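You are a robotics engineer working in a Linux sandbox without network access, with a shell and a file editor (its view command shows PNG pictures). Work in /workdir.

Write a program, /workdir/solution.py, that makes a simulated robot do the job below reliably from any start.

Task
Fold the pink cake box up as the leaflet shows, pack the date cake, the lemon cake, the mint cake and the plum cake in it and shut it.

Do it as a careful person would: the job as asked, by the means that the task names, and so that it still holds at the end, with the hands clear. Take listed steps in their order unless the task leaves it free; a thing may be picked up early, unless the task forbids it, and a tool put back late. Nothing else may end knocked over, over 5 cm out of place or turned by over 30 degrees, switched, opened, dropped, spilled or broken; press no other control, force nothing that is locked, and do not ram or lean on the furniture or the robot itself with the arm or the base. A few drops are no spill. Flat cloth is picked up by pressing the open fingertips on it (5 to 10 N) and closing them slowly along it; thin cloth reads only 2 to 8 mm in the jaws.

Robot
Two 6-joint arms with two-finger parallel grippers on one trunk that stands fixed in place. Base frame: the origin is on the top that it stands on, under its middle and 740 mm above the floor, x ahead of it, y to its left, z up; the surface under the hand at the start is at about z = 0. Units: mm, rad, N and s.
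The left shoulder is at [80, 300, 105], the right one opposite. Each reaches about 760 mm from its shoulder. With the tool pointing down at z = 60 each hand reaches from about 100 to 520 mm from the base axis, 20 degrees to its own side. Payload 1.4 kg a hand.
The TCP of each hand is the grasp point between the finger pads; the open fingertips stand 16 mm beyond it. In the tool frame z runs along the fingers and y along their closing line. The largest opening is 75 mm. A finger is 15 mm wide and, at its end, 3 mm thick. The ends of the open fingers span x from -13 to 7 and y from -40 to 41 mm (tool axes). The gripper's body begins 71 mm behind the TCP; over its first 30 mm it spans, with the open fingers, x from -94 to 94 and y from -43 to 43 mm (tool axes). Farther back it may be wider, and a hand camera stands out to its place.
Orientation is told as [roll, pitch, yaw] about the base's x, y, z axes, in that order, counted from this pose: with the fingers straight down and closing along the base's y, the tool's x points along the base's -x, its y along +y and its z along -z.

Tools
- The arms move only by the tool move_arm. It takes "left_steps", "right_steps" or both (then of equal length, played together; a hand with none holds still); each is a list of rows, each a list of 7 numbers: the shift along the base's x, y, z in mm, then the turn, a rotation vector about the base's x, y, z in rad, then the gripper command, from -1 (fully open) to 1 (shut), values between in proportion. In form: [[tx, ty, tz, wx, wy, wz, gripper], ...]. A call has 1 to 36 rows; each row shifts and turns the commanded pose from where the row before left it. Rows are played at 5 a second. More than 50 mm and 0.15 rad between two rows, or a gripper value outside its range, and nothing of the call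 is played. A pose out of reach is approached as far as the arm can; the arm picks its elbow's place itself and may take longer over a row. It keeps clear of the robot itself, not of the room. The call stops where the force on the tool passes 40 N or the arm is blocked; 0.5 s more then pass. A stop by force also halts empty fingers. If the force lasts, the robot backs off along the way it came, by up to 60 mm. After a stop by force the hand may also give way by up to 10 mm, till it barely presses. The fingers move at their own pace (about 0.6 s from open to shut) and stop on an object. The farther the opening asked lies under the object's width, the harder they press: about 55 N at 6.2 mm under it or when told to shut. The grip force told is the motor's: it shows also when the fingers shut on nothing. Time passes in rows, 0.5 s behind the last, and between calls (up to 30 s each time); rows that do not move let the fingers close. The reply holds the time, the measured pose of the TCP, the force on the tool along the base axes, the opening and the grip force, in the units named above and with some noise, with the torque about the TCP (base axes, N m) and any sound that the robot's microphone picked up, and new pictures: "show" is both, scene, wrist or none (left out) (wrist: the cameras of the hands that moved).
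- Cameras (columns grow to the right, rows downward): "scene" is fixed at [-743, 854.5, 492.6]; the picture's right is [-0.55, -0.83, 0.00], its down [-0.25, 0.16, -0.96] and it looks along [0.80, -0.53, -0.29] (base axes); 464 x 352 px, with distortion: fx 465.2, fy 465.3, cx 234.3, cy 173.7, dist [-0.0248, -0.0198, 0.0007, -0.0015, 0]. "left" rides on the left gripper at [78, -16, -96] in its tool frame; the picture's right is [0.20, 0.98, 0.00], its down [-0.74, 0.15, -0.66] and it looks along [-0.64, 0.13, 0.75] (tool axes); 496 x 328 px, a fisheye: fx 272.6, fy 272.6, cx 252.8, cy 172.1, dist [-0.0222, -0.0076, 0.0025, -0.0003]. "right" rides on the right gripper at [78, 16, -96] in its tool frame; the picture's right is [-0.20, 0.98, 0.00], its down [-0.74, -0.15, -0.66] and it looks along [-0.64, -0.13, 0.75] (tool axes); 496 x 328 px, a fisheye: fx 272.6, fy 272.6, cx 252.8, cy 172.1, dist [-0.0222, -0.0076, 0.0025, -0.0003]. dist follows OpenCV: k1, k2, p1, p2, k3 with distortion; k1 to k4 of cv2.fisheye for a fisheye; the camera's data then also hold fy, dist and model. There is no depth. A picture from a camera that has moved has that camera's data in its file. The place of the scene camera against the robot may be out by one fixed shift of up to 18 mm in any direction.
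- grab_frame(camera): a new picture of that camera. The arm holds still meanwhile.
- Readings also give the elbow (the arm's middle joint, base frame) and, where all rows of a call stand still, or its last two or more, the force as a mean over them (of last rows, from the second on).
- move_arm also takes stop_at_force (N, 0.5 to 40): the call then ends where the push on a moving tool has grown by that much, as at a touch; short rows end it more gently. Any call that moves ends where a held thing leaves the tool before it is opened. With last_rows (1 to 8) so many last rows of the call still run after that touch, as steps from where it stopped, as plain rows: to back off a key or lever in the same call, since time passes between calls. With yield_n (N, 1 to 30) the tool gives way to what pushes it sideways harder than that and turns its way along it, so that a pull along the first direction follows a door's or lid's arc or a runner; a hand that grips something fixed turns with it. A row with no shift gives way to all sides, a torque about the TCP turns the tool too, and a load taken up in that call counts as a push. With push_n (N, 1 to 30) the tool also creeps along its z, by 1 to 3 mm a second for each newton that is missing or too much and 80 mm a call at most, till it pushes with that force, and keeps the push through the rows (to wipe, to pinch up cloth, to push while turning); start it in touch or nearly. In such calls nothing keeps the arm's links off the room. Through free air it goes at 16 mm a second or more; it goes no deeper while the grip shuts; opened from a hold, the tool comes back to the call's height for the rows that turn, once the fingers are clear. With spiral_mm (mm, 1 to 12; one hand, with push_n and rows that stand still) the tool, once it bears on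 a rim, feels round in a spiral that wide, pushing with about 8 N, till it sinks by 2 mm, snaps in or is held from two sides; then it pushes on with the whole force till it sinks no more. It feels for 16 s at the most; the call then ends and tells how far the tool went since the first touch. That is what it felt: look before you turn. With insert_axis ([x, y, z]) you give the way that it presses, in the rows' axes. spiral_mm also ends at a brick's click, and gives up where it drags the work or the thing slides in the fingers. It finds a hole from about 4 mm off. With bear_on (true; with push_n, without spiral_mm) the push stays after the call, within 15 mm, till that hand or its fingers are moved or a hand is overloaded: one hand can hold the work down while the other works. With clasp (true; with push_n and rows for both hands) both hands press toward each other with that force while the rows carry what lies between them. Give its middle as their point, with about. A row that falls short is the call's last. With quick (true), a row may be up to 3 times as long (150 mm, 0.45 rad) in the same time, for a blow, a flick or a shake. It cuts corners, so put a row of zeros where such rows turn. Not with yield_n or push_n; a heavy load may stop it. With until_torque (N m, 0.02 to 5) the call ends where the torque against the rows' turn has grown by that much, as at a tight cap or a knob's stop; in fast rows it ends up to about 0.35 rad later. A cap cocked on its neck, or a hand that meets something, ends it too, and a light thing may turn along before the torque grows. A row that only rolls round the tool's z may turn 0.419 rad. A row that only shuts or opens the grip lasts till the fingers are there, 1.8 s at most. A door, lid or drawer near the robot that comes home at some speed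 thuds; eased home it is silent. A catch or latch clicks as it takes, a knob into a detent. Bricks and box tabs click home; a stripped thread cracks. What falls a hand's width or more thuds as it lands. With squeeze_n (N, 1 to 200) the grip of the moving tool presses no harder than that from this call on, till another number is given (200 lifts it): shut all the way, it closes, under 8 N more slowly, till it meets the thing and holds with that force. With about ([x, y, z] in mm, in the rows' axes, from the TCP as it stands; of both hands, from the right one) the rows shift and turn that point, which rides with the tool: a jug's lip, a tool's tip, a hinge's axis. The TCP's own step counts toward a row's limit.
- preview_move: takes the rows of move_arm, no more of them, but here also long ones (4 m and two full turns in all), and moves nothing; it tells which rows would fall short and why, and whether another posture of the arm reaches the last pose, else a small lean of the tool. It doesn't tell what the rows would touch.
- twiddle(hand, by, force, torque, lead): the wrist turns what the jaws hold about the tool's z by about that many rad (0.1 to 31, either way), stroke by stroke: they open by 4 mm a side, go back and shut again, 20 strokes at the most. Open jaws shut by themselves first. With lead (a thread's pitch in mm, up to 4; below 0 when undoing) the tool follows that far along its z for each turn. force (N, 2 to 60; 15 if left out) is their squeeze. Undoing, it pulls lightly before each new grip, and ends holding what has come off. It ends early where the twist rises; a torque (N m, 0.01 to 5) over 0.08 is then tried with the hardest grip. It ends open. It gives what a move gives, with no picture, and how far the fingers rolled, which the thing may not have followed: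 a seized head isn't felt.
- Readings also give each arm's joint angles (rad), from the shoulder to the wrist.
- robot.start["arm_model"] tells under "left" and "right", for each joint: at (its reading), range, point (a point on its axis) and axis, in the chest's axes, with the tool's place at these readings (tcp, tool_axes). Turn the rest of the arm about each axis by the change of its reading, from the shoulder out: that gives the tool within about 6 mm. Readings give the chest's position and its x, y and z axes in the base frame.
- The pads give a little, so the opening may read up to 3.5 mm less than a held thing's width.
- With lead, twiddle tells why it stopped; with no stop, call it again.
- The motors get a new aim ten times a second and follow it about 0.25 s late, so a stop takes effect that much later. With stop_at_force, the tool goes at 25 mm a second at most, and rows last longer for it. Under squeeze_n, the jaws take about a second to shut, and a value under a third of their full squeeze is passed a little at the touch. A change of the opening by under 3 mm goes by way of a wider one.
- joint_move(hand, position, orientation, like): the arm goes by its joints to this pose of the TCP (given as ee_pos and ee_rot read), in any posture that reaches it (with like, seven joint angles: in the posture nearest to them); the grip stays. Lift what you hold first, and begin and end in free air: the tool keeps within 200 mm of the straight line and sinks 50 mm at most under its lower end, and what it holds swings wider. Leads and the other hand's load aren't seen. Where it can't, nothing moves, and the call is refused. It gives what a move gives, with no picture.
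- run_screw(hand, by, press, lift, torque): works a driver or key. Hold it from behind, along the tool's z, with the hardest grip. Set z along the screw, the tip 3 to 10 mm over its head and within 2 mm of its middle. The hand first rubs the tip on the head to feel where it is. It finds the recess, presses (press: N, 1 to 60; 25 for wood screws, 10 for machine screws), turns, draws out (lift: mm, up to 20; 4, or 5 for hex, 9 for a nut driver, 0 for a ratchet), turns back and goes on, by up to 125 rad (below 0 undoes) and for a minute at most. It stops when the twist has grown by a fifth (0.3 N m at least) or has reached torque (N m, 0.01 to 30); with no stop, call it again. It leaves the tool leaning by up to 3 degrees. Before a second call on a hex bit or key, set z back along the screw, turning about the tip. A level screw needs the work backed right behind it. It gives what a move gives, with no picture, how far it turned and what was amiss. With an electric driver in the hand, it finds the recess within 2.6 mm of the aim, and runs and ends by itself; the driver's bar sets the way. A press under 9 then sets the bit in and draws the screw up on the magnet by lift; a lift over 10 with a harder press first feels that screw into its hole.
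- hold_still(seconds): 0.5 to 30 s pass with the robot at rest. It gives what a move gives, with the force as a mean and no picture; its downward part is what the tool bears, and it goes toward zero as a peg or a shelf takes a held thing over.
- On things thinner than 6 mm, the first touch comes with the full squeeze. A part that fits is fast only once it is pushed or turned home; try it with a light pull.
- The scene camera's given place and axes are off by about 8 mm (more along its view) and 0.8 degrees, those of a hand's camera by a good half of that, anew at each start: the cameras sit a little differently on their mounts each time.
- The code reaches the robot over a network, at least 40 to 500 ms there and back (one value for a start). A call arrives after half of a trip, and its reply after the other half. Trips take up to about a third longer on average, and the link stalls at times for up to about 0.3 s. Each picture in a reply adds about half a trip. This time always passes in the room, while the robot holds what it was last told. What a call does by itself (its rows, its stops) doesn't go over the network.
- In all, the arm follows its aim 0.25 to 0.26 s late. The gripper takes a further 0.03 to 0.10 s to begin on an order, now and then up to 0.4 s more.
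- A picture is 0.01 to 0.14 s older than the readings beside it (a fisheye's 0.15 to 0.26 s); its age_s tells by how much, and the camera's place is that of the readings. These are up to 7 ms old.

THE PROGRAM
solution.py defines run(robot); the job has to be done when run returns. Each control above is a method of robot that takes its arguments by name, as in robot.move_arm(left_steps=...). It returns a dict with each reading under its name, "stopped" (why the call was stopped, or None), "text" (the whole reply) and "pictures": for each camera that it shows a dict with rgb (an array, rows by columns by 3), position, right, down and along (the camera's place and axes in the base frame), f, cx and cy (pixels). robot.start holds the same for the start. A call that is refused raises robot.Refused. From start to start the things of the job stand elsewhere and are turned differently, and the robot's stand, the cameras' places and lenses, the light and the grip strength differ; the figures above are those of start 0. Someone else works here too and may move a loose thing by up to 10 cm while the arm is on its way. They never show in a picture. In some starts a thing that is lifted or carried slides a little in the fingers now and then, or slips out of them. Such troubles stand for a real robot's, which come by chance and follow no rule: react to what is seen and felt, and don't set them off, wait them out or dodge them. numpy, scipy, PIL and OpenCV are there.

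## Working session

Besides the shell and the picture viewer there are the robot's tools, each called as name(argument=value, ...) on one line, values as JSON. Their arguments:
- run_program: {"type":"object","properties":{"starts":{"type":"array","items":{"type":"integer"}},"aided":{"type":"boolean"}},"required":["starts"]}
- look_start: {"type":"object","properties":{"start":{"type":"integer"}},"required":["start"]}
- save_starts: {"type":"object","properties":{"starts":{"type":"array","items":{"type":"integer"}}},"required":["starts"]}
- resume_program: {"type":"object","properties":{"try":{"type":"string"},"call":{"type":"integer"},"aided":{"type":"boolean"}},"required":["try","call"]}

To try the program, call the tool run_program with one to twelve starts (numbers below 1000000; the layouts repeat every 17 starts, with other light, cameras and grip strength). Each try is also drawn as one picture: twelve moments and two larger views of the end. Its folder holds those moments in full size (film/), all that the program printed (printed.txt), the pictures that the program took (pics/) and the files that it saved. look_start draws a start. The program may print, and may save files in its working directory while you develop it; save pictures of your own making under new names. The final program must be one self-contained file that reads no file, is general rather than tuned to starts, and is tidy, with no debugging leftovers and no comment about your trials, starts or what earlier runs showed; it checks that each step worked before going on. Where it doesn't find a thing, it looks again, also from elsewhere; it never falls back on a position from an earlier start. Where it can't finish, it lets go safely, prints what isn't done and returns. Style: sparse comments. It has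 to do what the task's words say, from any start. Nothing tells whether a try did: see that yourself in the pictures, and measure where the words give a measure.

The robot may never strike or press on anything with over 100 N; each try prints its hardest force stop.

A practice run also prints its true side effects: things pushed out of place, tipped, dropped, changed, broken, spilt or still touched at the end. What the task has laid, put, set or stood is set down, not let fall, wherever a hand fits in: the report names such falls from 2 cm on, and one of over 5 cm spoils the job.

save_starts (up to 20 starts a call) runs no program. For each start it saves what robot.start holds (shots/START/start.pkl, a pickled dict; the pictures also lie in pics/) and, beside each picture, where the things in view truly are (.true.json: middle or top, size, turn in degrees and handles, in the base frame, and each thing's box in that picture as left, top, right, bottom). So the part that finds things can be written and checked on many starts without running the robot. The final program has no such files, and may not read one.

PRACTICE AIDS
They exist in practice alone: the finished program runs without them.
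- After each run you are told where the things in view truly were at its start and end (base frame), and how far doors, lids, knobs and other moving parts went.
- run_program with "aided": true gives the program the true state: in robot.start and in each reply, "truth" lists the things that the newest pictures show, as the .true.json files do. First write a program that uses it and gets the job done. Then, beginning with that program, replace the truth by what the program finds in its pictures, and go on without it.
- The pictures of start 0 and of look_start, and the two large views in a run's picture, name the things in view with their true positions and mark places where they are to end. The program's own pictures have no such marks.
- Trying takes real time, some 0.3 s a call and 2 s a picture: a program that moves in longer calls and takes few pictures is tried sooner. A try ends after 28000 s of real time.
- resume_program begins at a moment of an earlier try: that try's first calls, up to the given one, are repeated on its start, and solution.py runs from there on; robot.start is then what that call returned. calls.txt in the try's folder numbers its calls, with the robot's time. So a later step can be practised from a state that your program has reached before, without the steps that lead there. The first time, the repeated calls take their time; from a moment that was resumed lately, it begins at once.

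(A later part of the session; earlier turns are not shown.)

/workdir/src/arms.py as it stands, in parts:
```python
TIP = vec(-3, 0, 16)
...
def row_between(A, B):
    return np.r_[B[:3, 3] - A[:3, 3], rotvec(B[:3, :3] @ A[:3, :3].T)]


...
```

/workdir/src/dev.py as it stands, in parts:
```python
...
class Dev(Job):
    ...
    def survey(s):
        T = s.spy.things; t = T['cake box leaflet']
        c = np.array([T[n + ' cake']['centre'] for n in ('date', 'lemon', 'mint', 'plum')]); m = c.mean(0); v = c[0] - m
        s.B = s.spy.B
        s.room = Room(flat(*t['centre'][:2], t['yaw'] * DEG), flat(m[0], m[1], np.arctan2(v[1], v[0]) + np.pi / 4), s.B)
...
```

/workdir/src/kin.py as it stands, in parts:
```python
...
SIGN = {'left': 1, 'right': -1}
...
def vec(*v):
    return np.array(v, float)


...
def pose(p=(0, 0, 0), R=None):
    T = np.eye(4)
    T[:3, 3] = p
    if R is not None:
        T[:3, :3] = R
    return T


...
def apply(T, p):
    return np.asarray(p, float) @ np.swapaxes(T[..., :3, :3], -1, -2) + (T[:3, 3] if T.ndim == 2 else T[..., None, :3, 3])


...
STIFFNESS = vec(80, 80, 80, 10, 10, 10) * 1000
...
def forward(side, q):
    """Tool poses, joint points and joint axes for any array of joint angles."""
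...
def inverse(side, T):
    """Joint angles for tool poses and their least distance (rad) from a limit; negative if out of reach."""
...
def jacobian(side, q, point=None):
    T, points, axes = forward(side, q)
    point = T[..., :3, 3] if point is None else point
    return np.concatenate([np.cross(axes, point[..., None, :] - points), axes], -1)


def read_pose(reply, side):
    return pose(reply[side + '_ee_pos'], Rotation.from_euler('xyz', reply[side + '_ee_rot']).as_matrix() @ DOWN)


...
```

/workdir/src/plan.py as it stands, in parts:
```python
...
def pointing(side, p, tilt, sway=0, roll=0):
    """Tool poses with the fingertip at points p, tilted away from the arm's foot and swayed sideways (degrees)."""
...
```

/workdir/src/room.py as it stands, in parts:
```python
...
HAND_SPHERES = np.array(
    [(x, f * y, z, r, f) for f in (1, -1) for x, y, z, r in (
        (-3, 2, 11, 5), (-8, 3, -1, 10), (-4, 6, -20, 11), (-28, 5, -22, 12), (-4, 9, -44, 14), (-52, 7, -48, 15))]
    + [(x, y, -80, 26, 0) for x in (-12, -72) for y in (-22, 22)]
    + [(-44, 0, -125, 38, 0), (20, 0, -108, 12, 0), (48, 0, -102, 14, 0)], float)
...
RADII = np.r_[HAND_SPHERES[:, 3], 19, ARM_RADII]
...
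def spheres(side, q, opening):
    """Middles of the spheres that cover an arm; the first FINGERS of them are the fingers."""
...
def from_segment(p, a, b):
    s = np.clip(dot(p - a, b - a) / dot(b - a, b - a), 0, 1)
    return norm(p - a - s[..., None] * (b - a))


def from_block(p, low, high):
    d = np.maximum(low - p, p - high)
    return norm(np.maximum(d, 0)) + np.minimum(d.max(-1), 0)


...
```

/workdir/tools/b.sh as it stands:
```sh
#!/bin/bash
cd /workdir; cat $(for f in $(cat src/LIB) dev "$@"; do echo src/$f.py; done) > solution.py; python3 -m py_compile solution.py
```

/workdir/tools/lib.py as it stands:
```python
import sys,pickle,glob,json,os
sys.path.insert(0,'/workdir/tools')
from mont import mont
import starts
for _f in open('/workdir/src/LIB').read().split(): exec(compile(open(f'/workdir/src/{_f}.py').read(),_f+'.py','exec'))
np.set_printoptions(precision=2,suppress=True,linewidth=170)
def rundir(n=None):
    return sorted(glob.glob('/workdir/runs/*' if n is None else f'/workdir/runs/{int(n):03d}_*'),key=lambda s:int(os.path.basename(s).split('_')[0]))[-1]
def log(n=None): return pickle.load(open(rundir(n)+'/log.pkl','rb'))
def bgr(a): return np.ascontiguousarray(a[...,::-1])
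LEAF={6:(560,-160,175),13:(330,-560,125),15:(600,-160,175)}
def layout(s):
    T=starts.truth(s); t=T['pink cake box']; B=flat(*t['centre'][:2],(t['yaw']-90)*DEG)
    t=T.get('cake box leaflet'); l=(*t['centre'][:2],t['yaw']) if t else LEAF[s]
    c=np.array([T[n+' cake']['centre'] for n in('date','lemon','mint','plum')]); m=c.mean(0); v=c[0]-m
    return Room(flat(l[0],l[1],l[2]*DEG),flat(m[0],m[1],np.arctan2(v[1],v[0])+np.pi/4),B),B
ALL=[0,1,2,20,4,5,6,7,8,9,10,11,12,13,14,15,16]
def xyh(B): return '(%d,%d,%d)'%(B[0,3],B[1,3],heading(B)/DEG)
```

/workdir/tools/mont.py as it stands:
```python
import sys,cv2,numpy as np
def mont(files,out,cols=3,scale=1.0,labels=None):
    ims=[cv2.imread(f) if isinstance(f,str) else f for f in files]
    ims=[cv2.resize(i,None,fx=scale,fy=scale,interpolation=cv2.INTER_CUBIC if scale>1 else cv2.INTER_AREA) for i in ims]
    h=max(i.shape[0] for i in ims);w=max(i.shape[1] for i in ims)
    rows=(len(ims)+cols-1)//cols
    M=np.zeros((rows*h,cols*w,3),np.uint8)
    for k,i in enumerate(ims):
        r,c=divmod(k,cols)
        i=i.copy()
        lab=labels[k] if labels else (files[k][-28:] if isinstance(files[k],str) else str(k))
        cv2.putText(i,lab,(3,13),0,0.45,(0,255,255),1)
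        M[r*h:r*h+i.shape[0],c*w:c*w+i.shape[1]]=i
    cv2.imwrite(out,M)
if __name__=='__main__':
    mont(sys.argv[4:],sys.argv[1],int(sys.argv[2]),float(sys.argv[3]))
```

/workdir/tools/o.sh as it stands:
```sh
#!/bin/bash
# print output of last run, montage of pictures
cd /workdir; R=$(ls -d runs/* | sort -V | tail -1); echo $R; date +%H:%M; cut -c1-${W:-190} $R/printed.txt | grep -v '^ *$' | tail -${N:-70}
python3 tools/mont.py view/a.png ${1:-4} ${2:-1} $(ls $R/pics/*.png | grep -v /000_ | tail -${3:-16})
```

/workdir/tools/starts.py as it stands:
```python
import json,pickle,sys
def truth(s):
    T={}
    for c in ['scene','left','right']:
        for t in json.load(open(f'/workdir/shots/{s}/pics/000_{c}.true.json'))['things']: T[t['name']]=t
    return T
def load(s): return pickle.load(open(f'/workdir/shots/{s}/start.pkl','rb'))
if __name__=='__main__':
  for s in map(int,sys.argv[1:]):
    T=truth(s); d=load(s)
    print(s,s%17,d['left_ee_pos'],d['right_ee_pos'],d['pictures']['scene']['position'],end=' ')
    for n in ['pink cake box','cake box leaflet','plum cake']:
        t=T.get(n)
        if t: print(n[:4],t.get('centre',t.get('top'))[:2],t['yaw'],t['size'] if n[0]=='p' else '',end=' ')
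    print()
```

View /workdir/view/a.png

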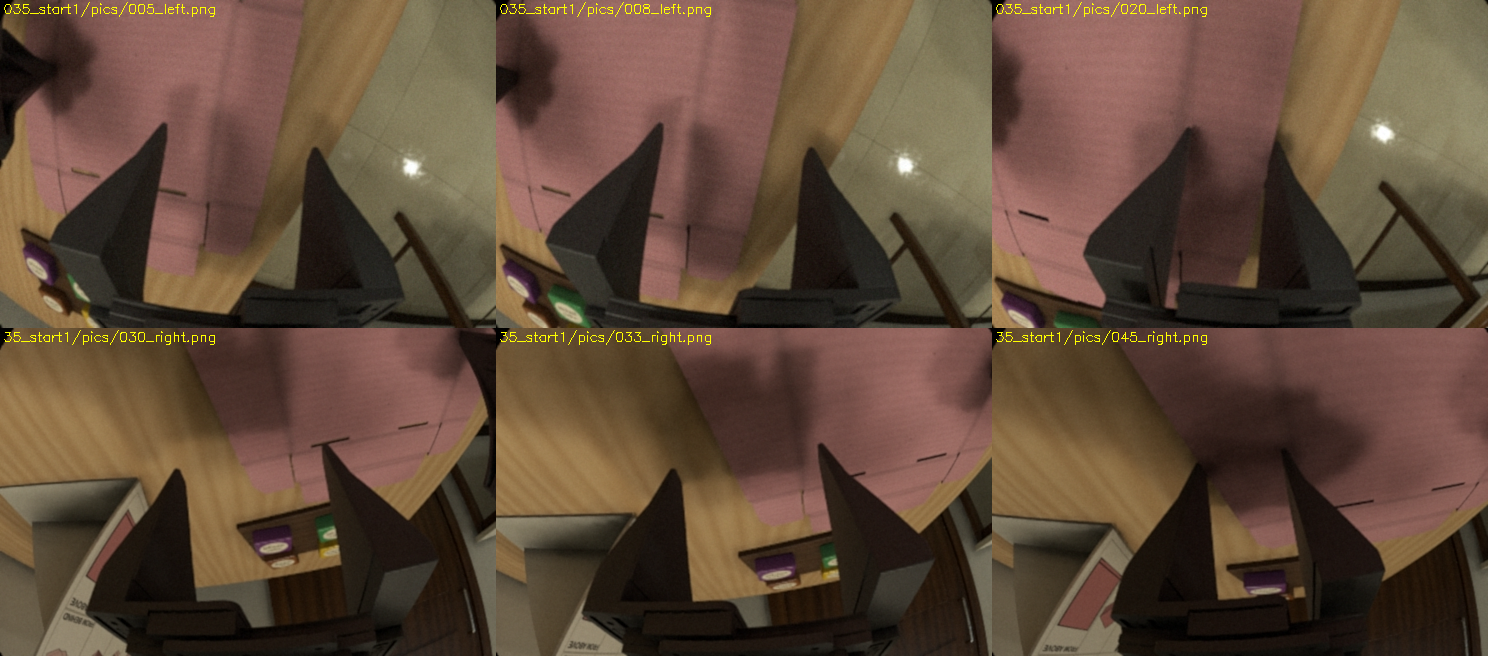

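```bash
cd /workdir && cat > /tmp/a.py <<'E'
exec(open('/workdir/tools/lib.py').read())
L=log(35)
for r in L:
    if r['n'] in (2,3,13,20,21,22,37,38,39,40,41,42,43,44):
        out=[]
        for side in SIGN:
            T=read_pose(r,side); q=inverse(side,T)[0]
            w=np.r_[-vec(*r[side+'_ft_force']),-1000*vec(*r[side+'_moment'])]
            qc=q+jacobian(side,q)@w/STIFFNESS
            out.append(f"{side} {T[:3,3].round()} z{T[:3,2]} felt {forward(side,qc)[0][:3,3].round()} q{qc}")
        print(r['n'],*out,sep='\n    ')
print([l for l in L[20]['text'].split('\n')][:30])
E
python3 /tmp/a.py | cut -c1-1800
```

```text
2
    left [397. 295. 121.] z[-0.01 -0.01 -1.  ] felt [394. 301. 120.] q[0.   0.44 1.32 1.41 1.58 0.  ]
    right [305. 116.  23.] z[ 0.22  0.39 -0.9 ] felt [269.  91. -55.] q[1.05 0.74 1.53 0.61 1.5  0.01]
3
    left [293. 294.  90.] z[-0.23 -0.16 -0.96] felt [280. 291.  94.] q[-0.09  0.25  1.77  1.43  1.43  0.11]
    right [305. 116.  23.] z[ 0.22  0.39 -0.9 ] felt [270.  92. -52.] q[1.05 0.74 1.53 0.61 1.5  0.01]
13
    left [307. 287.  41.] z[-0.23 -0.01 -0.97] felt [332. 216.  44.] q[0.07 0.35 1.82 1.09 1.23 0.21]
    right [306. 112.  22.] z[ 0.22  0.38 -0.9 ] felt [268.  94. -52.] q[1.05 0.73 1.53 0.61 1.49 0.01]
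20
    left [290. 251.  77.] z[ 0.45 -0.09 -0.89] felt [280. 253.  72.] q[ 0.21 -0.41  2.37  0.74  1.58 -0.  ]
    right [235. -30. 149.] z[ 0.1   0.14 -0.98] felt [230. -43. 145.] q[1.   0.21 1.5  1.32 1.59 0.  ]
21
    left [282. 254.  17.] z[ 0.41 -0.08 -0.91] felt [244. 261. -12.] q[ 0.21 -0.28  2.62  0.52  1.57  0.  ]
    right [235. -30. 149.] z[ 0.1   0.14 -0.98] felt [229. -44. 146.] q[1.   0.2  1.5  1.33 1.59 0.  ]
22
    left [282. 254.  17.] z[ 0.41 -0.08 -0.91] felt [234. 269. -15.] q[ 0.2  -0.27  2.63  0.56  1.6  -0.01]
    right [333.  82.  89.] z[ 0.32  0.15 -0.93] felt [348. 102. 105.] q[0.95 0.59 1.16 0.95 1.75 0.79]
37
    left [290. 269.  77.] z[ 0.45 -0.01 -0.89] felt [293. 271.  81.] q[ 0.19 -0.42  2.36  0.72  1.66 -0.02]
    right [336. 104.  89.] z[ 0.31  0.26 -0.91] felt [338.  95.  88.] q[0.94 0.6  1.2  0.96 1.69 0.77]
38
    left [213. 386. 108.] z[ 0.25  0.13 -0.96] felt [212. 390. 109.] q[-0.2  -0.62  2.35  1.14  1.67 -1.22]
    right [337. 104.  89.] z[ 0.31  0.26 -0.91] felt [338.  99.  88.] q[0.94 0.6  1.2  0.94 1.68 0.78]
39
    left [213. 387. 108.] z[ 0.25  0.13 -0.96] felt [213. 388. 110.] q[-0.2  -0.62  2.34  1.14  1.65 -1.21]
    right [113. 152.  77.] z[ 0.03  0.25 -0.97] felt [113. 158.  81.] q[1.45 0.67 1.1  1.09 1.57 0.04]
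40
    left [213. 387. 108.] z[ 0.25  0.13 -0.96] felt [215. 390. 111.] q[-0.2  -0.62  2.34  1.13  1.66 -1.22]
    right [113. 152.  40.] z[ 0.04  0.25 -0.97] felt [109. 144.  34.] q[1.45 0.69 1.25 0.99 1.57 0.06]Traceback (most recent call last):
  File "/tmp/a.py", line 7, in <module>
    T=read_pose(r,side); q=inverse(side,T)[0]
  File "kin.py", line 150, in read_pose
KeyError: 'left_ee_pos'
```

```bash
cd /workdir && cat > src/t1.py <<'E'

def main(d):
    d.survey()
    L=d.L
    T0=L.T
    for p in (113,152,-30),(150,300,-60),(200,300,-60),(250,300,-60),(250,200,-100),(300,100,-100),(304,-200,127):
        T=pointing('left',vec(*p),10)
        A=pose(150*Z-p[2]*Z)@T
        r=d.spy.robot.preview_move(left_steps=[[*row_between(T0,A),-1],[*row_between(A,T),-1]])
        print(p,{k:v for k,v in r.items()})
E
tools/b.sh t1
```

```text
(no output)
```

run_program(starts=[1], aided=true)

```text
start 1: the program ran to its end; ended at 2 s after 7 calls; force stops 0; side effects: none; picture: runs/036_start1/film.png
truly, at the start (base frame, mm): pink cake box middle [316.0, 192.0, 2.0], turned 103.0 degrees; date cake middle [674.0, 112.0, 20.0], turned 104.0 degrees; pink cake box inside top [314.0, 192.0, 3.0], turned 103.0 degrees; lemon cake middle [659.0, 201.0, 20.0], turned 100.0 degrees; mint cake middle [570.0, 185.0, 20.0], turned 104.0 degrees; plum cake middle [585.0, 97.0, 20.0], turned 92.0 degrees; pink cake box right front ear middle [402.0, 320.0, 2.0], turned to -0.0 degrees (shut 90.0, open 0.0); pink cake box front wall middle [424.0, 217.0, 2.0], turned to -0.0 degrees (shut 90.0, open 0.0); pink cake box wall top middle [451.0, 223.0, 2.0], turned to -0.0 degrees (shut 90.0, open 0.0); pink cake box inner wall middle [477.0, 230.0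, 2.0], turned to 0.0 degrees (shut 90.0, open 0.0); pink cake box right side middle [292.0, 295.0, 2.0], turned to 0.0 degrees (shut 90.0, open 0.0); pink cake box left front ear middle [449.0, 115.0, 2.0], turned to -0.0 degrees (shut 90.0, open 0.0); pink cake box right back ear middle [185.0, 270.0, 2.0], turned to 0.0 degrees (shut 90.0, open 0.0); pink cake box left side middle [340.0, 89.0, 2.0], turned to 0.0 degrees (shut 90.0, open 0.0); cake box leaflet middle [601.0, -169.0, 133.0], turned 166.0 degrees; pink cake box back wall middle [208.0, 167.0, 2.0], turned to -0.0 degrees (shut 90.0, open 0.0)
truly, at the end (base frame, mm): pink cake box middle [316.0, 192.0, 2.0], turned 103.0 degrees; date cake middle [674.0, 112.0, 20.0], turned 104.0 degrees; pink cake box inside top [314.0, 192.0, 3.0], turned 103.0 degrees; lemon cake middle [659.0, 201.0, 20.0], turned 100.0 degrees; mint cake middle [570.0, 185.0, 20.0], turned 104.0 degrees; plum cake middle [585.0, 97.0, 20.0], turned 92.0 degrees; pink cake box right front ear middle [402.0, 320.0, 2.0], turned to -0.0 degrees (shut 90.0, open 0.0); pink cake box front wall middle [424.0, 217.0, 2.0], turned to -0.0 degrees (shut 90.0, open 0.0); pink cake box wall top middle [451.0, 223.0, 2.0], turned to -0.0 degrees (shut 90.0, open 0.0); pink cake box inner wall middle [477.0, 230.0, 2.0], turned to 0.0 degrees (shut 90.0, open 0.0); pink cake box right side middle [292.0, 295.0, 2.0], turned to 0.0 degrees (shut 90.0, open 0.0); pink cake box left front ear middle [449.0, 115.0, 2.0], turned to -0.0 degrees (shut 90.0, open 0.0); pink cake box right back ear middle [185.0, 270.0, 2.0], turned to 0.0 degrees (shut 90.0, open 0.0); pink cake box left side middle [340.0, 89.0, 2.0], turned to 0.0 degrees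 (shut 90.0, open 0.0); cake box leaflet middle [601.0, -169.0, 133.0], turned 166.0 degrees; pink cake box back wall middle [208.0, 167.0, 2.0], turned to -0.0 degrees (shut 90.0, open 0.0)
truly, parts that move: pink cake box right front ear turns from 90 (shut) to 0 (open) degrees: -0 at the start, -0 to -0 on the way, -0 at the end; pink cake box front wall turns from 90 (shut) to 0 (open) degrees: -0 at the start, -0 to -0 on the way, -0 at the end; pink cake box wall top turns from 90 (shut) to 0 (open) degrees: -0 at the start, -0 to -0 on the way, -0 at the end; pink cake box inner wall turns from 90 (shut) to 0 (open) degrees: 0 at the start, 0 to 0 on the way, 0 at the end; pink cake box right side turns from 90 (shut) to 0 (open) degrees: 0 at the start, 0 to 0 on the way, 0 at the end; pink cake box left front ear turns from 90 (shut) to 0 (open) degrees: -0 at the start, -0 to -0 on the way, -0 at the end; pink cake box right back ear turns from 90 (shut) to 0 (open) degrees: 0 at the start, 0 to 0 on the way, 0 at the end; pink cake box left side turns from 90 (shut) to 0 (open) degrees: 0 at the start, 0 to 0 on the way, 0 at the end
```

```bash
cd /workdir && W=700 tools/o.sh 2>&1 | head -20
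```

```text
runs/036_start1
23:13
   #0 truth box (316,192,13)
(113, 152, -30) {'stopped': None, 'text': "left hand would fall short: row 2 (row 2: the arm would meet the robot's body; short by 98.0 mm and 0.0 rad; no clear posture reaches the last pose from here; it does with the tool turned by [0.227, 0.471, -0.07] rad about the base axes)", 'left hand would fall short': "row 2 (row 2: the arm would meet the robot's body; short by 98.0 mm and 0.0 rad; no clear posture reaches the last pose from here; it does with the tool turned by [0.227, 0.471, -0.07] rad about the base axes)", 'truth': [{'name': 'pink cake box', 'centre': [316.0, 192.0, 2.0], 'size': [163.0, 173.0, 3.0], 'yaw': 103.0, 'tilt': 0, 'foot_top_z': [0.0, 3.0]}, {'name': 'date cake', 'cen
(150, 300, -60) {'stopped': None, 'text': 'left hand would fall short: row 1, 2 (row 1: joint 4 at its end (1 is at the shoulder); short by 9.0 mm and 0.0 rad; no clear posture reaches the last pose from here)', 'left hand would fall short': 'row 1, 2 (row 1: joint 4 at its end (1 is at the shoulder); short by 9.0 mm and 0.0 rad; no clear posture reaches the last pose from here)', 'truth': [{'name': 'pink cake box', 'centre': [316.0, 192.0, 2.0], 'size': [163.0, 173.0, 3.0], 'yaw': 103.0, 'tilt': 0, 'foot_top_z': [0.0, 3.0]}, {'name': 'date cake', 'centre': [674.0, 112.0, 20.0], 'size': [52.0, 52.0, 22.0], 'yaw': 104.0, 'tilt': 0, 'foot_top_z': [9.0, 31.0]}, {'name': 'pink cake box inside', 
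(200, 300, -60) {'stopped': None, 'text': "left hand would fall short: row 2 (row 2: the arm would meet the robot's body; short by 140.0 mm and 0.0 rad; no clear posture reaches the last pose from here; it does with the tool turned by [-0.367, 0.367, -0.07] rad about the base axes)", 'left hand would fall short': "row 2 (row 2: the arm would meet the robot's body; short by 140.0 mm and 0.0 rad; no clear posture reaches the last pose from here; it does with the tool turned by [-0.367, 0.367, -0.07] rad about the base axes)", 'truth': [{'name': 'pink cake box', 'centre': [316.0, 192.0, 2.0], 'size': [163.0, 173.0, 3.0], 'yaw': 103.0, 'tilt': 0, 'foot_top_z': [0.0, 3.0]}, {'name': 'date cake', 
(250, 300, -60) {'stopped': None, 'text': "left hand would fall short: row 2 (row 2: the arm would meet the robot's body; short by 71.0 mm and 0.0 rad; another posture of the arm reaches the last pose)", 'left hand would fall short': "row 2 (row 2: the arm would meet the robot's body; short by 71.0 mm and 0.0 rad; another posture of the arm reaches the last pose)", 'truth': [{'name': 'pink cake box', 'centre': [316.0, 192.0, 2.0], 'size': [163.0, 173.0, 3.0], 'yaw': 103.0, 'tilt': 0, 'foot_top_z': [0.0, 3.0]}, {'name': 'date cake', 'centre': [674.0, 112.0, 20.0], 'size': [52.0, 52.0, 22.0], 'yaw': 104.0, 'tilt': 0, 'foot_top_z': [9.0, 31.0]}, {'name': 'pink cake box inside', 'top': [314.0, 1
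(250, 200, -100) {'stopped': None, 'text': 'every row is in reach', 'every row is in reach': '', 'truth': [{'name': 'pink cake box', 'centre': [316.0, 192.0, 2.0], 'size': [163.0, 173.0, 3.0], 'yaw': 103.0, 'tilt': 0, 'foot_top_z': [0.0, 3.0]}, {'name': 'date cake', 'centre': [674.0, 112.0, 20.0], 'size': [52.0, 52.0, 22.0], 'yaw': 104.0, 'tilt': 0, 'foot_top_z': [9.0, 31.0]}, {'name': 'pink cake box inside', 'top': [314.0, 192.0, 3.0], 'size': [136.0, 136.0], 'yaw': 103.0}, {'name': 'lemon cake', 'centre': [659.0, 201.0, 20.0], 'size': [52.0, 52.0, 22.0], 'yaw': 100.0, 'tilt': 0, 'foot_top_z': [9.0, 31.0]}, {'name': 'mint cake', 'centre': [570.0, 185.0, 20.0], 'size': [52.0, 52.0, 22.0], 'y
(300, 100, -100) {'stopped': None, 'text': 'every row is in reach', 'every row is in reach': '', 'truth': [{'name': 'pink cake box', 'centre': [316.0, 192.0, 2.0], 'size': [163.0, 173.0, 3.0], 'yaw': 103.0, 'tilt': 0, 'foot_top_z': [0.0, 3.0]}, {'name': 'date cake', 'centre': [674.0, 112.0, 20.0], 'size': [52.0, 52.0, 22.0], 'yaw': 104.0, 'tilt': 0, 'foot_top_z': [9.0, 31.0]}, {'name': 'pink cake box inside', 'top': [314.0, 192.0, 3.0], 'size': [136.0, 136.0], 'yaw': 103.0}, {'name': 'lemon cake', 'centre': [659.0, 201.0, 20.0], 'size': [52.0, 52.0, 22.0], 'yaw': 100.0, 'tilt': 0, 'foot_top_z': [9.0, 31.0]}, {'name': 'mint cake', 'centre': [570.0, 185.0, 20.0], 'size': [52.0, 52.0, 22.0], 'y
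(304, -200, 127) {'stopped': None, 'text': 'left hand would fall short: row 1, 2 (row 1: joint 4 at its end (1 is at the shoulder); short by 205.0 mm and 0.471 rad; no clear posture reaches the last pose from here; it does with the tool turned by [-0.471, -0.227, 0.0] rad about the base axes)', 'left hand would fall short': 'row 1, 2 (row 1: joint 4 at its end (1 is at the shoulder); short by 205.0 mm and 0.471 rad; no clear posture reaches the last pose from here; it does with the tool turned by [-0.471, -0.227, 0.0] rad about the base axes)', 'truth': [{'name': 'pink cake box', 'centre': [316.0, 192.0, 2.0], 'size': [163.0, 173.0, 3.0], 'yaw': 103.0, 'tilt': 0, 'foot_top_z': [0.0, 3.0]}, {
Traceback (most recent call last):
  File "/workdir/tools/mont.py", line 16, in <module>
    mont(sys.argv[4:],sys.argv[1],int(sys.argv[2]),float(sys.argv[3]))
    ~~~~^^^^^^^^^^^^^^^^^^^^^^^^^^^^^^^^^^^^^^^^^^^^^^^^^^^^^^^^^^^^^^
  File "/workdir/tools/mont.py", line 5, in mont
    h=max(i.shape[0] for i in ims);w=max(i.shape[1] for i in ims)
ValueError: max() iterable argument is empty
```

```bash
cd /workdir && cat > src/t1.py <<'E'

import re
def probe(d, arm, A, T):
    q, reach = inverse(arm.side, A)
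    if reach < 0.01: return None
    chain = [arm.command, *forward(arm.side, np.linspace(arm.q, q, 9)[1:])[0], T]
    r = d.spy.robot.preview_move(**{arm.side + '_steps': [[*row_between(a, b), -1] for a, b in zip(chain, chain[1:])]})
    return r['text']

def main(d):
    d.survey()
    out = []
    rng = np.random.default_rng(1)
    for side in SIGN:
        arm = d.arms[side]
        for i in range(900 if side == 'left' else 300):
            p = vec(rng.uniform(40, 330), SIGN[side] * rng.uniform(-150, 480), -110)
            style = (rng.uniform(0, 35), 0, 0) if i % 2 else (rng.uniform(-5, 35), rng.uniform(-25, 25), rng.uniform(-100, 100))
            T = pointing(side, p, *style); A = pose(210 * Z) @ T
            text = probe(d, arm, A, T)
            if text: out.append((side, A, T, text))
    pickle.dump(out, open('probe.pkl', 'wb'))
    print(len(out))
E
tools/b.sh t1
```

```text
(no output)
```

run_program(starts=[1], aided=true)

```text
start 1: the program ran to its end; ended at 272 s after 1089 calls; force stops 0; side effects: none; picture: runs/037_start1/film.png
truly, at the start (base frame, mm): pink cake box middle [316.0, 192.0, 2.0], turned 103.0 degrees; date cake middle [674.0, 112.0, 20.0], turned 104.0 degrees; pink cake box inside top [314.0, 192.0, 3.0], turned 103.0 degrees; lemon cake middle [659.0, 201.0, 20.0], turned 100.0 degrees; mint cake middle [570.0, 185.0, 20.0], turned 104.0 degrees; plum cake middle [585.0, 97.0, 20.0], turned 92.0 degrees; pink cake box right front ear middle [402.0, 320.0, 2.0], turned to -0.0 degrees (shut 90.0, open 0.0); pink cake box front wall middle [424.0, 217.0, 2.0], turned to -0.0 degrees (shut 90.0, open 0.0); pink cake box wall top middle [451.0, 223.0, 2.0], turned to -0.0 degrees (shut 90.0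, open 0.0); pink cake box inner wall middle [477.0, 230.0, 2.0], turned to 0.0 degrees (shut 90.0, open 0.0); pink cake box right side middle [292.0, 295.0, 2.0], turned to 0.0 degrees (shut 90.0, open 0.0); pink cake box left front ear middle [449.0, 115.0, 2.0], turned to -0.0 degrees (shut 90.0, open 0.0); pink cake box right back ear middle [185.0, 270.0, 2.0], turned to 0.0 degrees (shut 90.0, open 0.0); pink cake box left side middle [340.0, 89.0, 2.0], turned to 0.0 degrees (shut 90.0, open 0.0); cake box leaflet middle [601.0, -169.0, 133.0], turned 166.0 degrees; pink cake box back wall middle [208.0, 167.0, 2.0], turned to -0.0 degrees (shut 90.0, open 0.0)
truly, at the end (base frame, mm): pink cake box middle [316.0, 192.0, 2.0], turned 103.0 degrees; date cake middle [674.0, 112.0, 20.0], turned 104.0 degrees; pink cake box inside top [314.0, 192.0, 3.0], turned 103.0 degrees; lemon cake middle [659.0, 201.0, 20.0], turned 100.0 degrees; mint cake middle [570.0, 185.0, 20.0], turned 104.0 degrees; plum cake middle [585.0, 97.0, 20.0], turned 92.0 degrees; pink cake box right front ear middle [402.0, 320.0, 2.0], turned to -0.0 degrees (shut 90.0, open 0.0); pink cake box front wall middle [424.0, 217.0, 2.0], turned to -0.0 degrees (shut 90.0, open 0.0); pink cake box wall top middle [451.0, 223.0, 2.0], turned to -0.0 degrees (shut 90.0, open 0.0); pink cake box inner wall middle [477.0, 230.0, 2.0], turned to 0.0 degrees (shut 90.0, open 0.0); pink cake box right side middle [292.0, 295.0, 2.0], turned to 0.0 degrees (shut 90.0, open 0.0); pink cake box left front ear middle [449.0, 115.0, 2.0], turned to -0.0 degrees (shut 90.0, open 0.0); pink cake box right back ear middle [185.0, 270.0, 2.0], turned to 0.0 degrees (shut 90.0, open 0.0); pink cake box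 left side middle [340.0, 89.0, 2.0], turned to 0.0 degrees (shut 90.0, open 0.0); cake box leaflet middle [601.0, -169.0, 133.0], turned 166.0 degrees; pink cake box back wall middle [208.0, 167.0, 2.0], turned to -0.0 degrees (shut 90.0, open 0.0)
truly, parts that move: pink cake box right front ear turns from 90 (shut) to 0 (open) degrees: -0 at the start, -0 to -0 on the way, -0 at the end; pink cake box front wall turns from 90 (shut) to 0 (open) degrees: -0 at the start, -0 to -0 on the way, -0 at the end; pink cake box wall top turns from 90 (shut) to 0 (open) degrees: -0 at the start, -0 to -0 on the way, -0 at the end; pink cake box inner wall turns from 90 (shut) to 0 (open) degrees: 0 at the start, 0 to 0 on the way, 0 at the end; pink cake box right side turns from 90 (shut) to 0 (open) degrees: 0 at the start, 0 to 0 on the way, 0 at the end; pink cake box left front ear turns from 90 (shut) to 0 (open) degrees: -0 at the start, -0 to -0 on the way, -0 at the end; pink cake box right back ear turns from 90 (shut) to 0 (open) degrees: 0 at the start, 0 to 0 on the way, 0 at the end; pink cake box left side turns from 90 (shut) to 0 (open) degrees: 0 at the start, 0 to 0 on the way, 0 at the end
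```

```bash
cd /workdir && cat > /tmp/a.py <<'E'
exec(open('/workdir/tools/lib.py').read())
import re,collections
out=pickle.load(open(rundir()+'/probe.pkl','rb'))
import matplotlib; matplotlib.use('Agg'); import matplotlib.pyplot as plt
E
python3 /tmp/a.py; cat > /tmp/a.py <<'E'
exec(open('/workdir/tools/lib.py').read())
import re,collections
out=pickle.load(open(rundir()+'/probe.pkl','rb'))
C=collections.Counter()
im=np.full((700,2000,3),255,np.uint8)
for side,A,T,text in out:
    m=re.search(r'\(row (\d+): ([^;]*); short by ([\d.]+) mm and ([\d.]+)',text)
    C[(m[1]=='9',m[2]) if m else None]+=1
    p=apply(T,TIP); uv=(int(1000-p[1]*2),int(690-p[0]*2))
    if not m: cv2.circle(im,uv,3,(0,160,0),-1)
    elif m[1]=='9' and 'body' in m[2]: cv2.putText(im,'%d'%(float(m[3])-110),uv,0,0.4,(0,0,200) if side=='left' else (200,0,0),1)
    elif m[1]=='9': cv2.circle(im,uv,3,(0,160,160),-1)
    elif 'body' in m[2]: cv2.circle(im,uv,3,(0,0,0),-1)
for y in range(-400,500,100):
    for x in range(0,400,100): cv2.drawMarker(im,(1000-2*y,690-2*x),(150,150,150))
print(C); cv2.imwrite('view/a.png',im)
E
python3 /tmp/a.py
```

```text
Counter({None: 593, (True, "the arm would meet the robot's body"): 323, (False, "the arm would meet the robot's body"): 168, (True, 'joint 3 at its end (1 is at the shoulder)'): 5})Traceback (most recent call last):
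  File "/tmp/a.py", line 4, in <module>
    import matplotlib; matplotlib.use('Agg'); import matplotlib.pyplot as plt
    ^^^^^^^^^^^^^^^^^
ModuleNotFoundError: No module named 'matplotlib'
```

View /workdir/view/a.png

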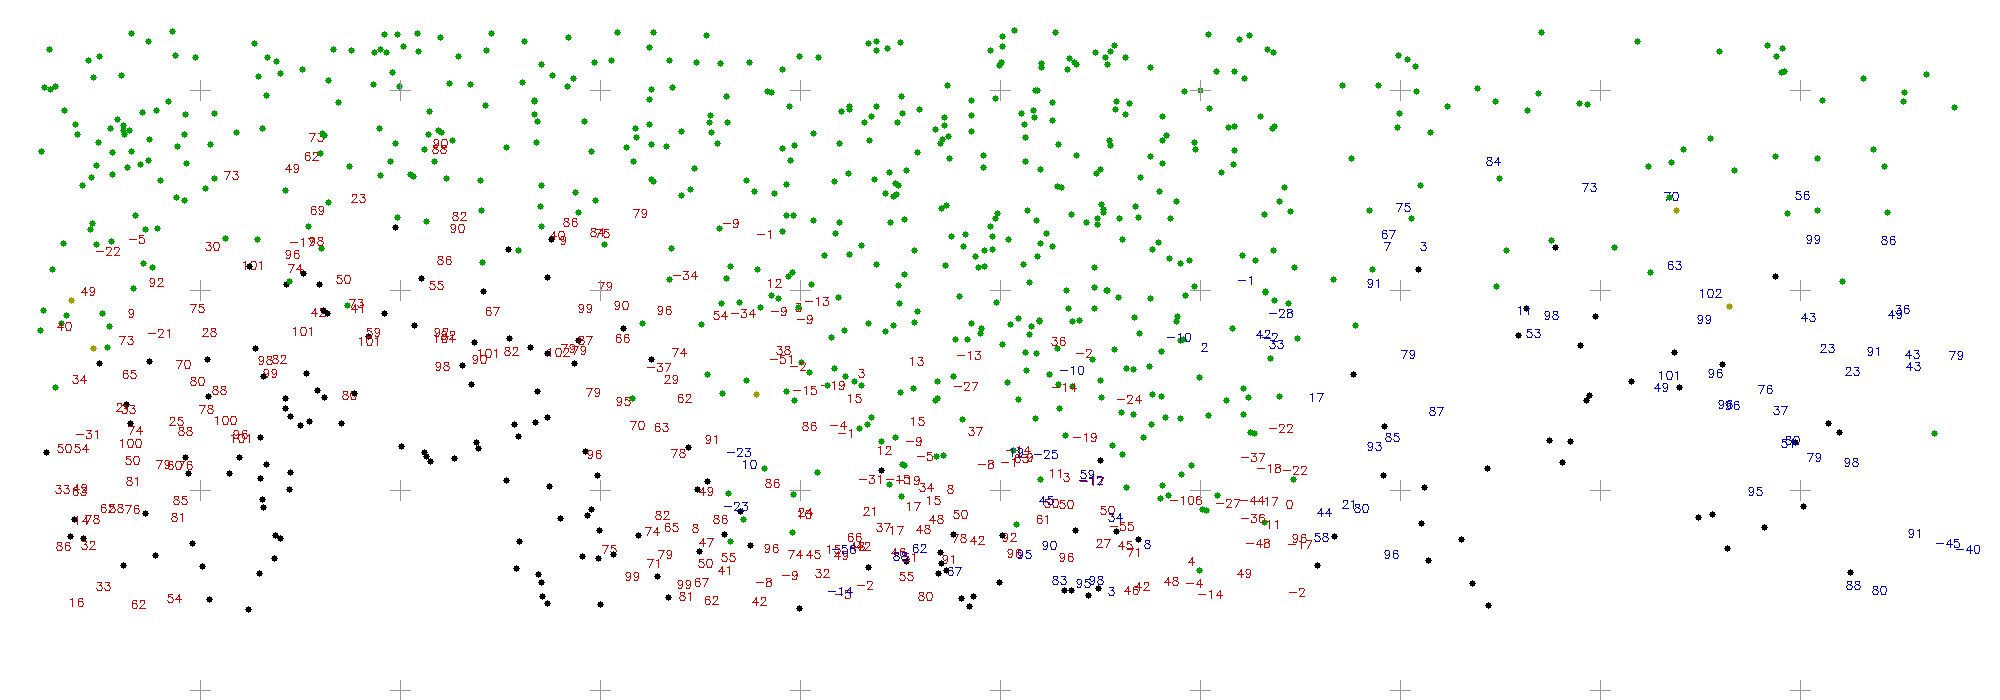

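```bash
cd /workdir && cat > /tmp/fit.py <<'E'
exec(open('/workdir/tools/lib.py').read())
import re
out=pickle.load(open(rundir(37)+'/probe.pkl','rb'))
M=np.diag([1,-1,1,1.]); 
edge=[];free=[]
for side,A,T,text in out:
    if side=='right': A,T=M@A@M,M@T@M
    m=re.search(r'\(row (\d+): ([^;]*); short by ([\d.]+) mm and ([\d.]+)',text)
    if not m: free+=[pose(z*Z)@T for z in range(0,211,35)]
    elif m[1]=='9' and 'body' in m[2] and float(m[3])<203:
        edge.append(pose(float(m[3])*Z)@T); free+=[pose(z*Z)@T for z in np.arange(float(m[3])+15,211,35)]
edge,free=np.array(edge),np.array(free); print(len(edge),len(free))
free=free[free[:,0,3]<290]
def seg(p,a,b): return from_segment(p,a,b)
def clear(v,T,parts=False):
    H=v[12:].reshape(-1,4)
    P=apply(T,H[:,:3])
    d=np.stack([seg(P,vec(v[0],0,v[1]),vec(v[2],300,v[3]))-v[4], seg(P,vec(v[5],300,v[6]),vec(v[7],300,v[8]))-v[9], seg(P,vec(0,0,0),vec(0,0,v[10]))-v[11]],-1)-H[:,3,None]
    return d if parts else d.min((-1,-2))
def res(v): return np.r_[clear(v,edge),np.minimum(clear(v,free),0),0.02*(v-v0)]
rng=np.random.default_rng(0); best=None
for it in range(10):
    v0=np.r_[0,105,60,105,40,60,0,60,105,60,105,50,np.array([(0,0,-10,20),(0,0,-80,50),(-60,0,-80,50),(60,0,-90,40),(-44,0,-166,50),(0,40,-40,30),(0,-40,-40,30)]).ravel()]+rng.normal(size=40)*12
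    r=least_squares(res,v0,loss='soft_l1',f_scale=4,max_nfev=40)
    print(round(r.cost),np.median(np.abs(clear(r.x,edge))).round(1))
    if best is None or r.cost<best.cost: best=r
v=best.x; print(v[:12].round()); print(v[12:].reshape(-1,4).round())
d=clear(v,edge,True); import collections; print(sorted(collections.Counter(divmod(int(i),3) for i in d.reshape(len(d),-1).argmin(1)).items()))
print(np.percentile(clear(v,edge),[1,5,25,50,75,95,99]),np.sort(clear(v,free))[:10])
E
timeout 550 python3 /tmp/fit.py
```

```text
283 4696
4184 3.3
5583 3.8
5569 4.2
4644 3.1
6039 3.9
5835 4.5
5463 3.7
5702 4.2
5421 3.6
5006 3.5
[-47.  47. 145.  58. -12.  68.  54.  60. 107.  55.  57.  36.]
[[  -1.  -37.   12.   20.]
 [ -31.    0.  -85.   50.]
 [ -47.  -23.  -77.   62.]
 [  87.  -21. -101.   26.]
 [ -47.   -7. -178.   39.]
 [  -1.   58.  -68.   24.]
 [   7.  -56.  -37.   16.]]
[((0, 0), 5), ((0, 1), 1), ((0, 2), 20), ((2, 0), 3), ((2, 1), 2), ((2, 2), 32), ((3, 0), 27), ((3, 1), 122), ((3, 2), 25), ((5, 1), 23), ((6, 0), 3), ((6, 1), 6), ((6, 2), 14)]
[-13.55  -7.68  -2.73   0.6    3.82  18.93  32.18] [-12.84 -11.9  -11.52 -11.04  -7.31  -6.94  -4.87  -4.68  -4.58  -4.06]
```

```bash
cd /workdir && cat > /tmp/a.py <<'E'
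exec(open('/tmp/fit.py').read().split('def seg')[0].replace('211,35','211,12'))
def pts(T):
    local=np.vstack([HAND_SPHERES,(78,-16,-96,19,0)])
    return apply(T,local[:,:3]+Y*local[:,4:]*37.5),local[:,3]
P,r=pts(free)
ims=[]
for z in -90,-50,-20,10,40,70,100,130,160:
    im=np.zeros((300,700,3),np.uint8)
    for k in range(len(r)):
        for p in P[np.abs(P[:,k,2]-z)<r[k],k]:
            cv2.circle(im,(int(520-p[1]),int(260-p[0])),int(np.sqrt(r[k]**2-(p[2]-z)**2)),(255,255,255),-1)
    for y in range(-100,500,100):
        for x in range(0,300,100): cv2.drawMarker(im,(520-y,260-x),(0,0,255),markerSize=8)
    cv2.putText(im,str(z),(5,290),0,0.6,(0,200,0),2); ims.append(im)
cv2.imwrite('view/a.png',np.vstack([np.hstack(ims[i:i+3]) for i in (0,3,6)])[::1,::1])
E
python3 /tmp/a.py
```

```text
283 11954
```

View /workdir/view/a.png

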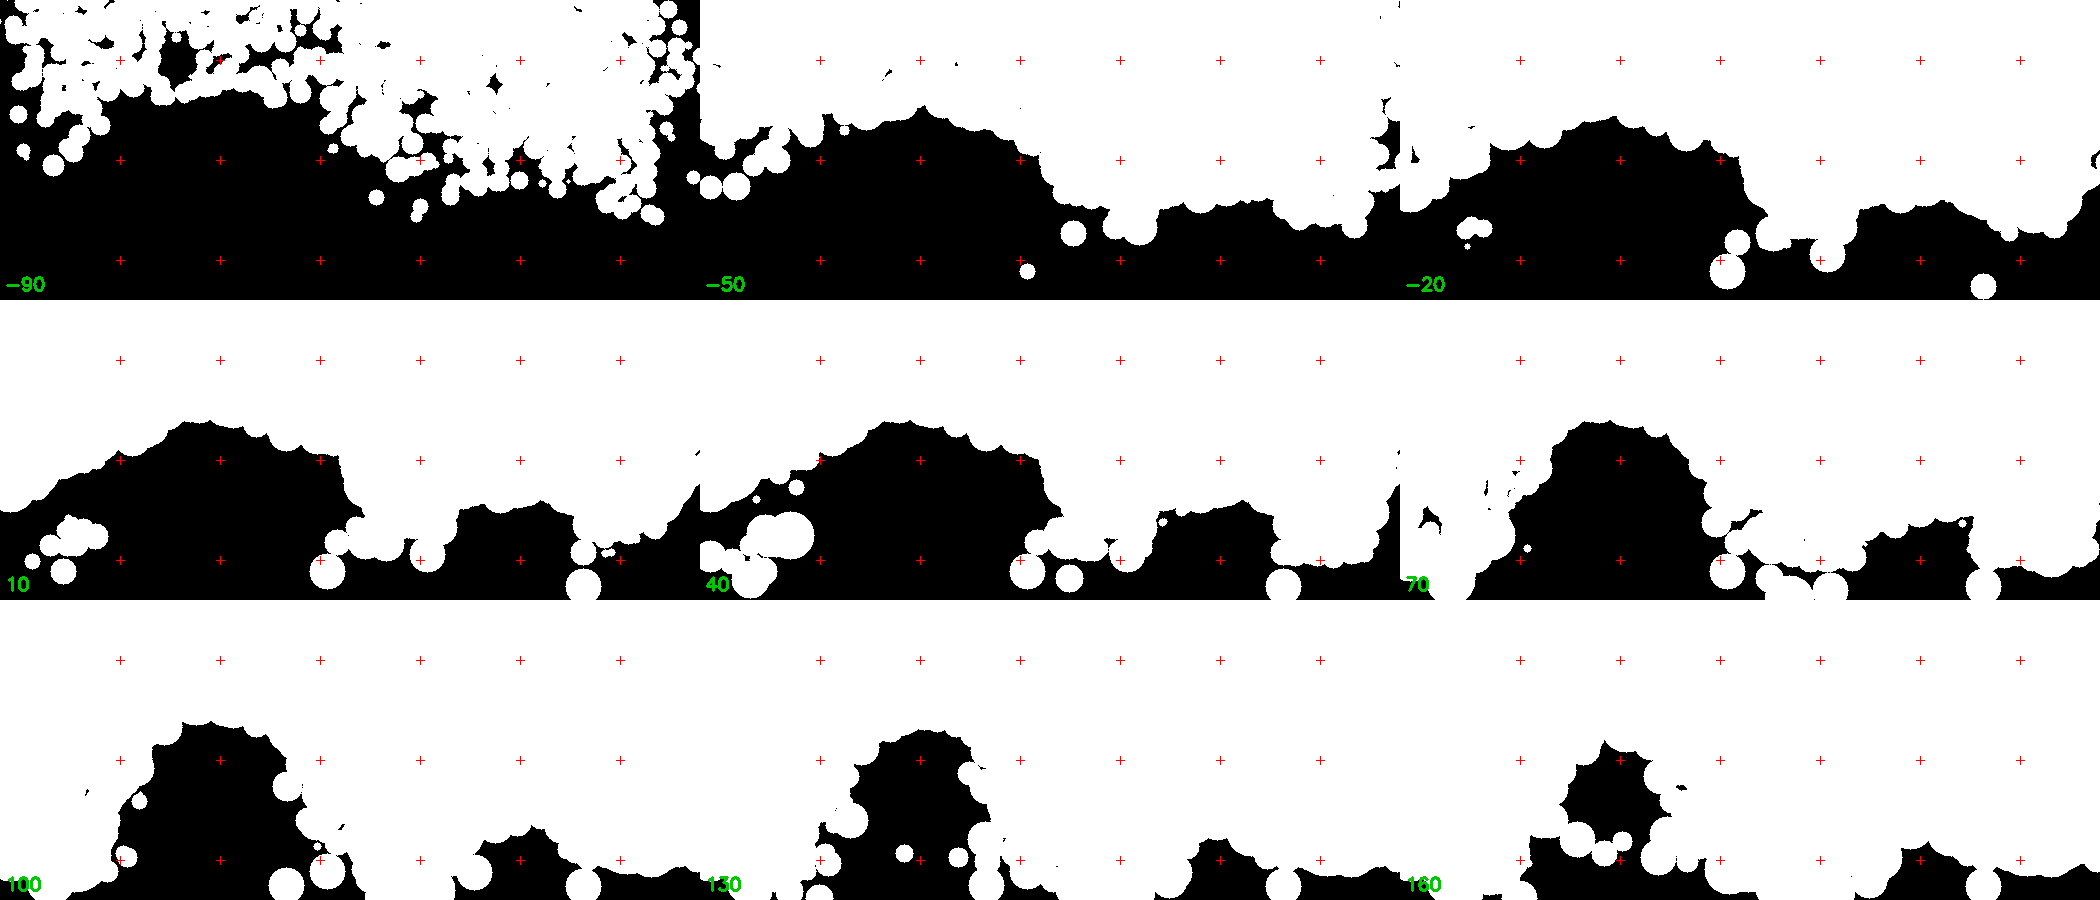

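```bash
cd /workdir && cat > /tmp/a.py <<'E'
exec(open('/tmp/fit.py').read().split('def seg')[0])
def S(T): return spheres('left',inverse('left',T)[0],75.)
PE,PF=S(edge),S(free)
n=len(RADII); use=np.r_[np.arange(n-10),n-2,n-1]
PE,PF=PE[:,use],PF[:,use]; RR=RADII[use]
def clear(v,P,parts=False):
    d=np.stack([from_block(P,vec(-140,300-v[0],0),vec(v[1],300+v[0],v[2]))-v[3], from_segment(P,vec(60,300,0),vec(60,300,v[4]))-v[5], from_segment(P,vec(0,0,0),vec(0,0,v[6]))-v[7],from_segment(P,vec(0,0,60),vec(-230,0,700))-v[8]],-1)-(RR+v[9:])[:,None]
    return d if parts else d.min((-1,-2))
v0=np.r_[102,85,25,22,105,75,60,60,40,np.zeros(len(use))]
PF=PF[clear(v0,PF)<40]
def res(v): return np.r_[clear(v,PE),np.minimum(clear(v,PF),0),0.02*(v-v0)[:9],0.4*v[9:]]
r=least_squares(res,v0,loss='soft_l1',f_scale=4,max_nfev=60); v=r.x
print(r.cost,v[:9].round(),v[9:].round())
d=clear(v,PE,True); import collections; print(sorted(collections.Counter(divmod(int(i),4) for i in d.reshape(len(d),-1).argmin(1)).items()))
print(np.percentile(clear(v,PE),[0,1,5,25,50,75,95,99,100]),np.sort(clear(v,PF))[:10])
c=clear(v,PE)
for i in np.argsort(-c)[:14]: print(round(c[i]),edge[i][:3,3].round(),edge[i][:3,2],edge[i][:3,0],inverse('left',edge[i])[0],divmod(int(d[i].argmin()),4))
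E
python3 /tmp/a.py
```

```text
283 4696
3729.9775793196914 [105.  94.  43.   6. 100.  69.  41.  50.  32.] [  4.   2.  -3.  -4.  -1.   4.   4.  -0.   4.  -2.   4.   8.   8.  -4.  -1.  -0.  -2.   0.  -3.   0. -10.  -5.]
[((0, 0), 4), ((1, 0), 2), ((1, 1), 1), ((2, 0), 2), ((3, 0), 1), ((4, 0), 2), ((4, 1), 8), ((5, 2), 1), ((6, 0), 6), ((6, 2), 12), ((6, 3), 4), ((8, 0), 1), ((8, 1), 1), ((8, 2), 7), ((9, 2), 2), ((10, 0), 1), ((10, 1), 6), ((10, 2), 11), ((10, 3), 3), ((11, 2), 15), ((11, 3), 7), ((12, 2), 2), ((12, 3), 1), ((13, 0), 1), ((13, 1), 1), ((14, 2), 1), ((14, 3), 1), ((15, 2), 1), ((19, 0), 31), ((19, 1), 120), ((19, 2), 23), ((19, 3), 2), ((20, 1), 1), ((21, 3), 1)]
[-24.74 -18.67 -10.06  -1.89   0.19   3.52  12.59  32.66  67.58] [-22.87 -22.87 -18.61 -16.09 -12.29  -9.48  -9.25  -8.57  -7.21  -6.81]
68 [ 119. -131.   -8.] [-0.12 -0.19 -0.97] [ 0.17  0.96 -0.21] [ 1.41  0.71  1.38  0.88  1.42 -0.34] (19, 2)
43 [ 108. -126.   26.] [ 0.31 -0.08 -0.95] [0.79 0.58 0.21] [ 1.66  0.7   1.34  1.04  1.89 -0.89] (10, 2)
34 [  95. -121.   -2.] [-0.03 -0.21 -0.98] [ 0.75  0.64 -0.17] [ 1.55  0.57  1.6   0.76  1.53 -0.86] (10, 2)
32 [  90. -138.   15.] [ 0.01 -0.14 -0.99] [-0.07  0.99 -0.14] [ 1.5   0.74  1.23  1.03  1.57 -0.  ] (19, 2)
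32 [ 128. -126.   -8.] [ 0.05 -0.29 -0.96] [-0.15  0.94 -0.3 ] [1.41 0.59 1.58 0.67 1.57 0.  ] (19, 2)
29 [  88. -113.  -22.] [-0.23 -0.22 -0.95] [ 0.02  0.97 -0.23] [ 1.42  0.64  1.57  0.74  1.3  -0.18] (19, 2)
22 [166. -38.  14.] [ 0.2   0.13 -0.97] [0.89 0.39 0.24] [ 1.48  0.52  1.67  1.06  1.79 -1.23] (11, 2)
17 [ 104. -120.   -5.] [ 0.43 -0.36 -0.83] [0.68 0.74 0.03] [ 1.71  0.54  1.81  0.46  2.06 -0.69] (12, 2)
16 [ 107. -132.   -8.] [ 0.04 -0.36 -0.93] [-0.1   0.93 -0.36] [ 1.46  0.55  1.67  0.56  1.57 -0.  ] (19, 2)
15 [ 113. -111.  -23.] [ 0.05 -0.35 -0.93] [-0.12  0.93 -0.36] [ 1.44  0.5   1.8   0.47  1.57 -0.  ] (19, 2)
14 [162. -23.  49.] [ 0.43 -0.1  -0.9 ] [-0.9   0.04 -0.44] [1.35 0.15 1.97 0.81 1.98 1.24] (19, 2)
14 [  70. -137.   -2.] [ 0.08 -0.21 -0.97] [ 0.24  0.95 -0.19] [ 1.6   0.68  1.41  0.84  1.66 -0.21] (19, 2)
14 [129.  21.  53.] [ 0.02 -0.15 -0.99] [ 0.73  0.68 -0.08] [ 1.45  0.06  2.05  0.88  1.57 -0.93] (11, 2)
13 [160. 265. 106.] [ 0.05 -0.02 -1.  ] [-0.94  0.33 -0.05] [ 0.33 -0.54  2.28  1.34  1.57  0.  ] (19, 1)
```

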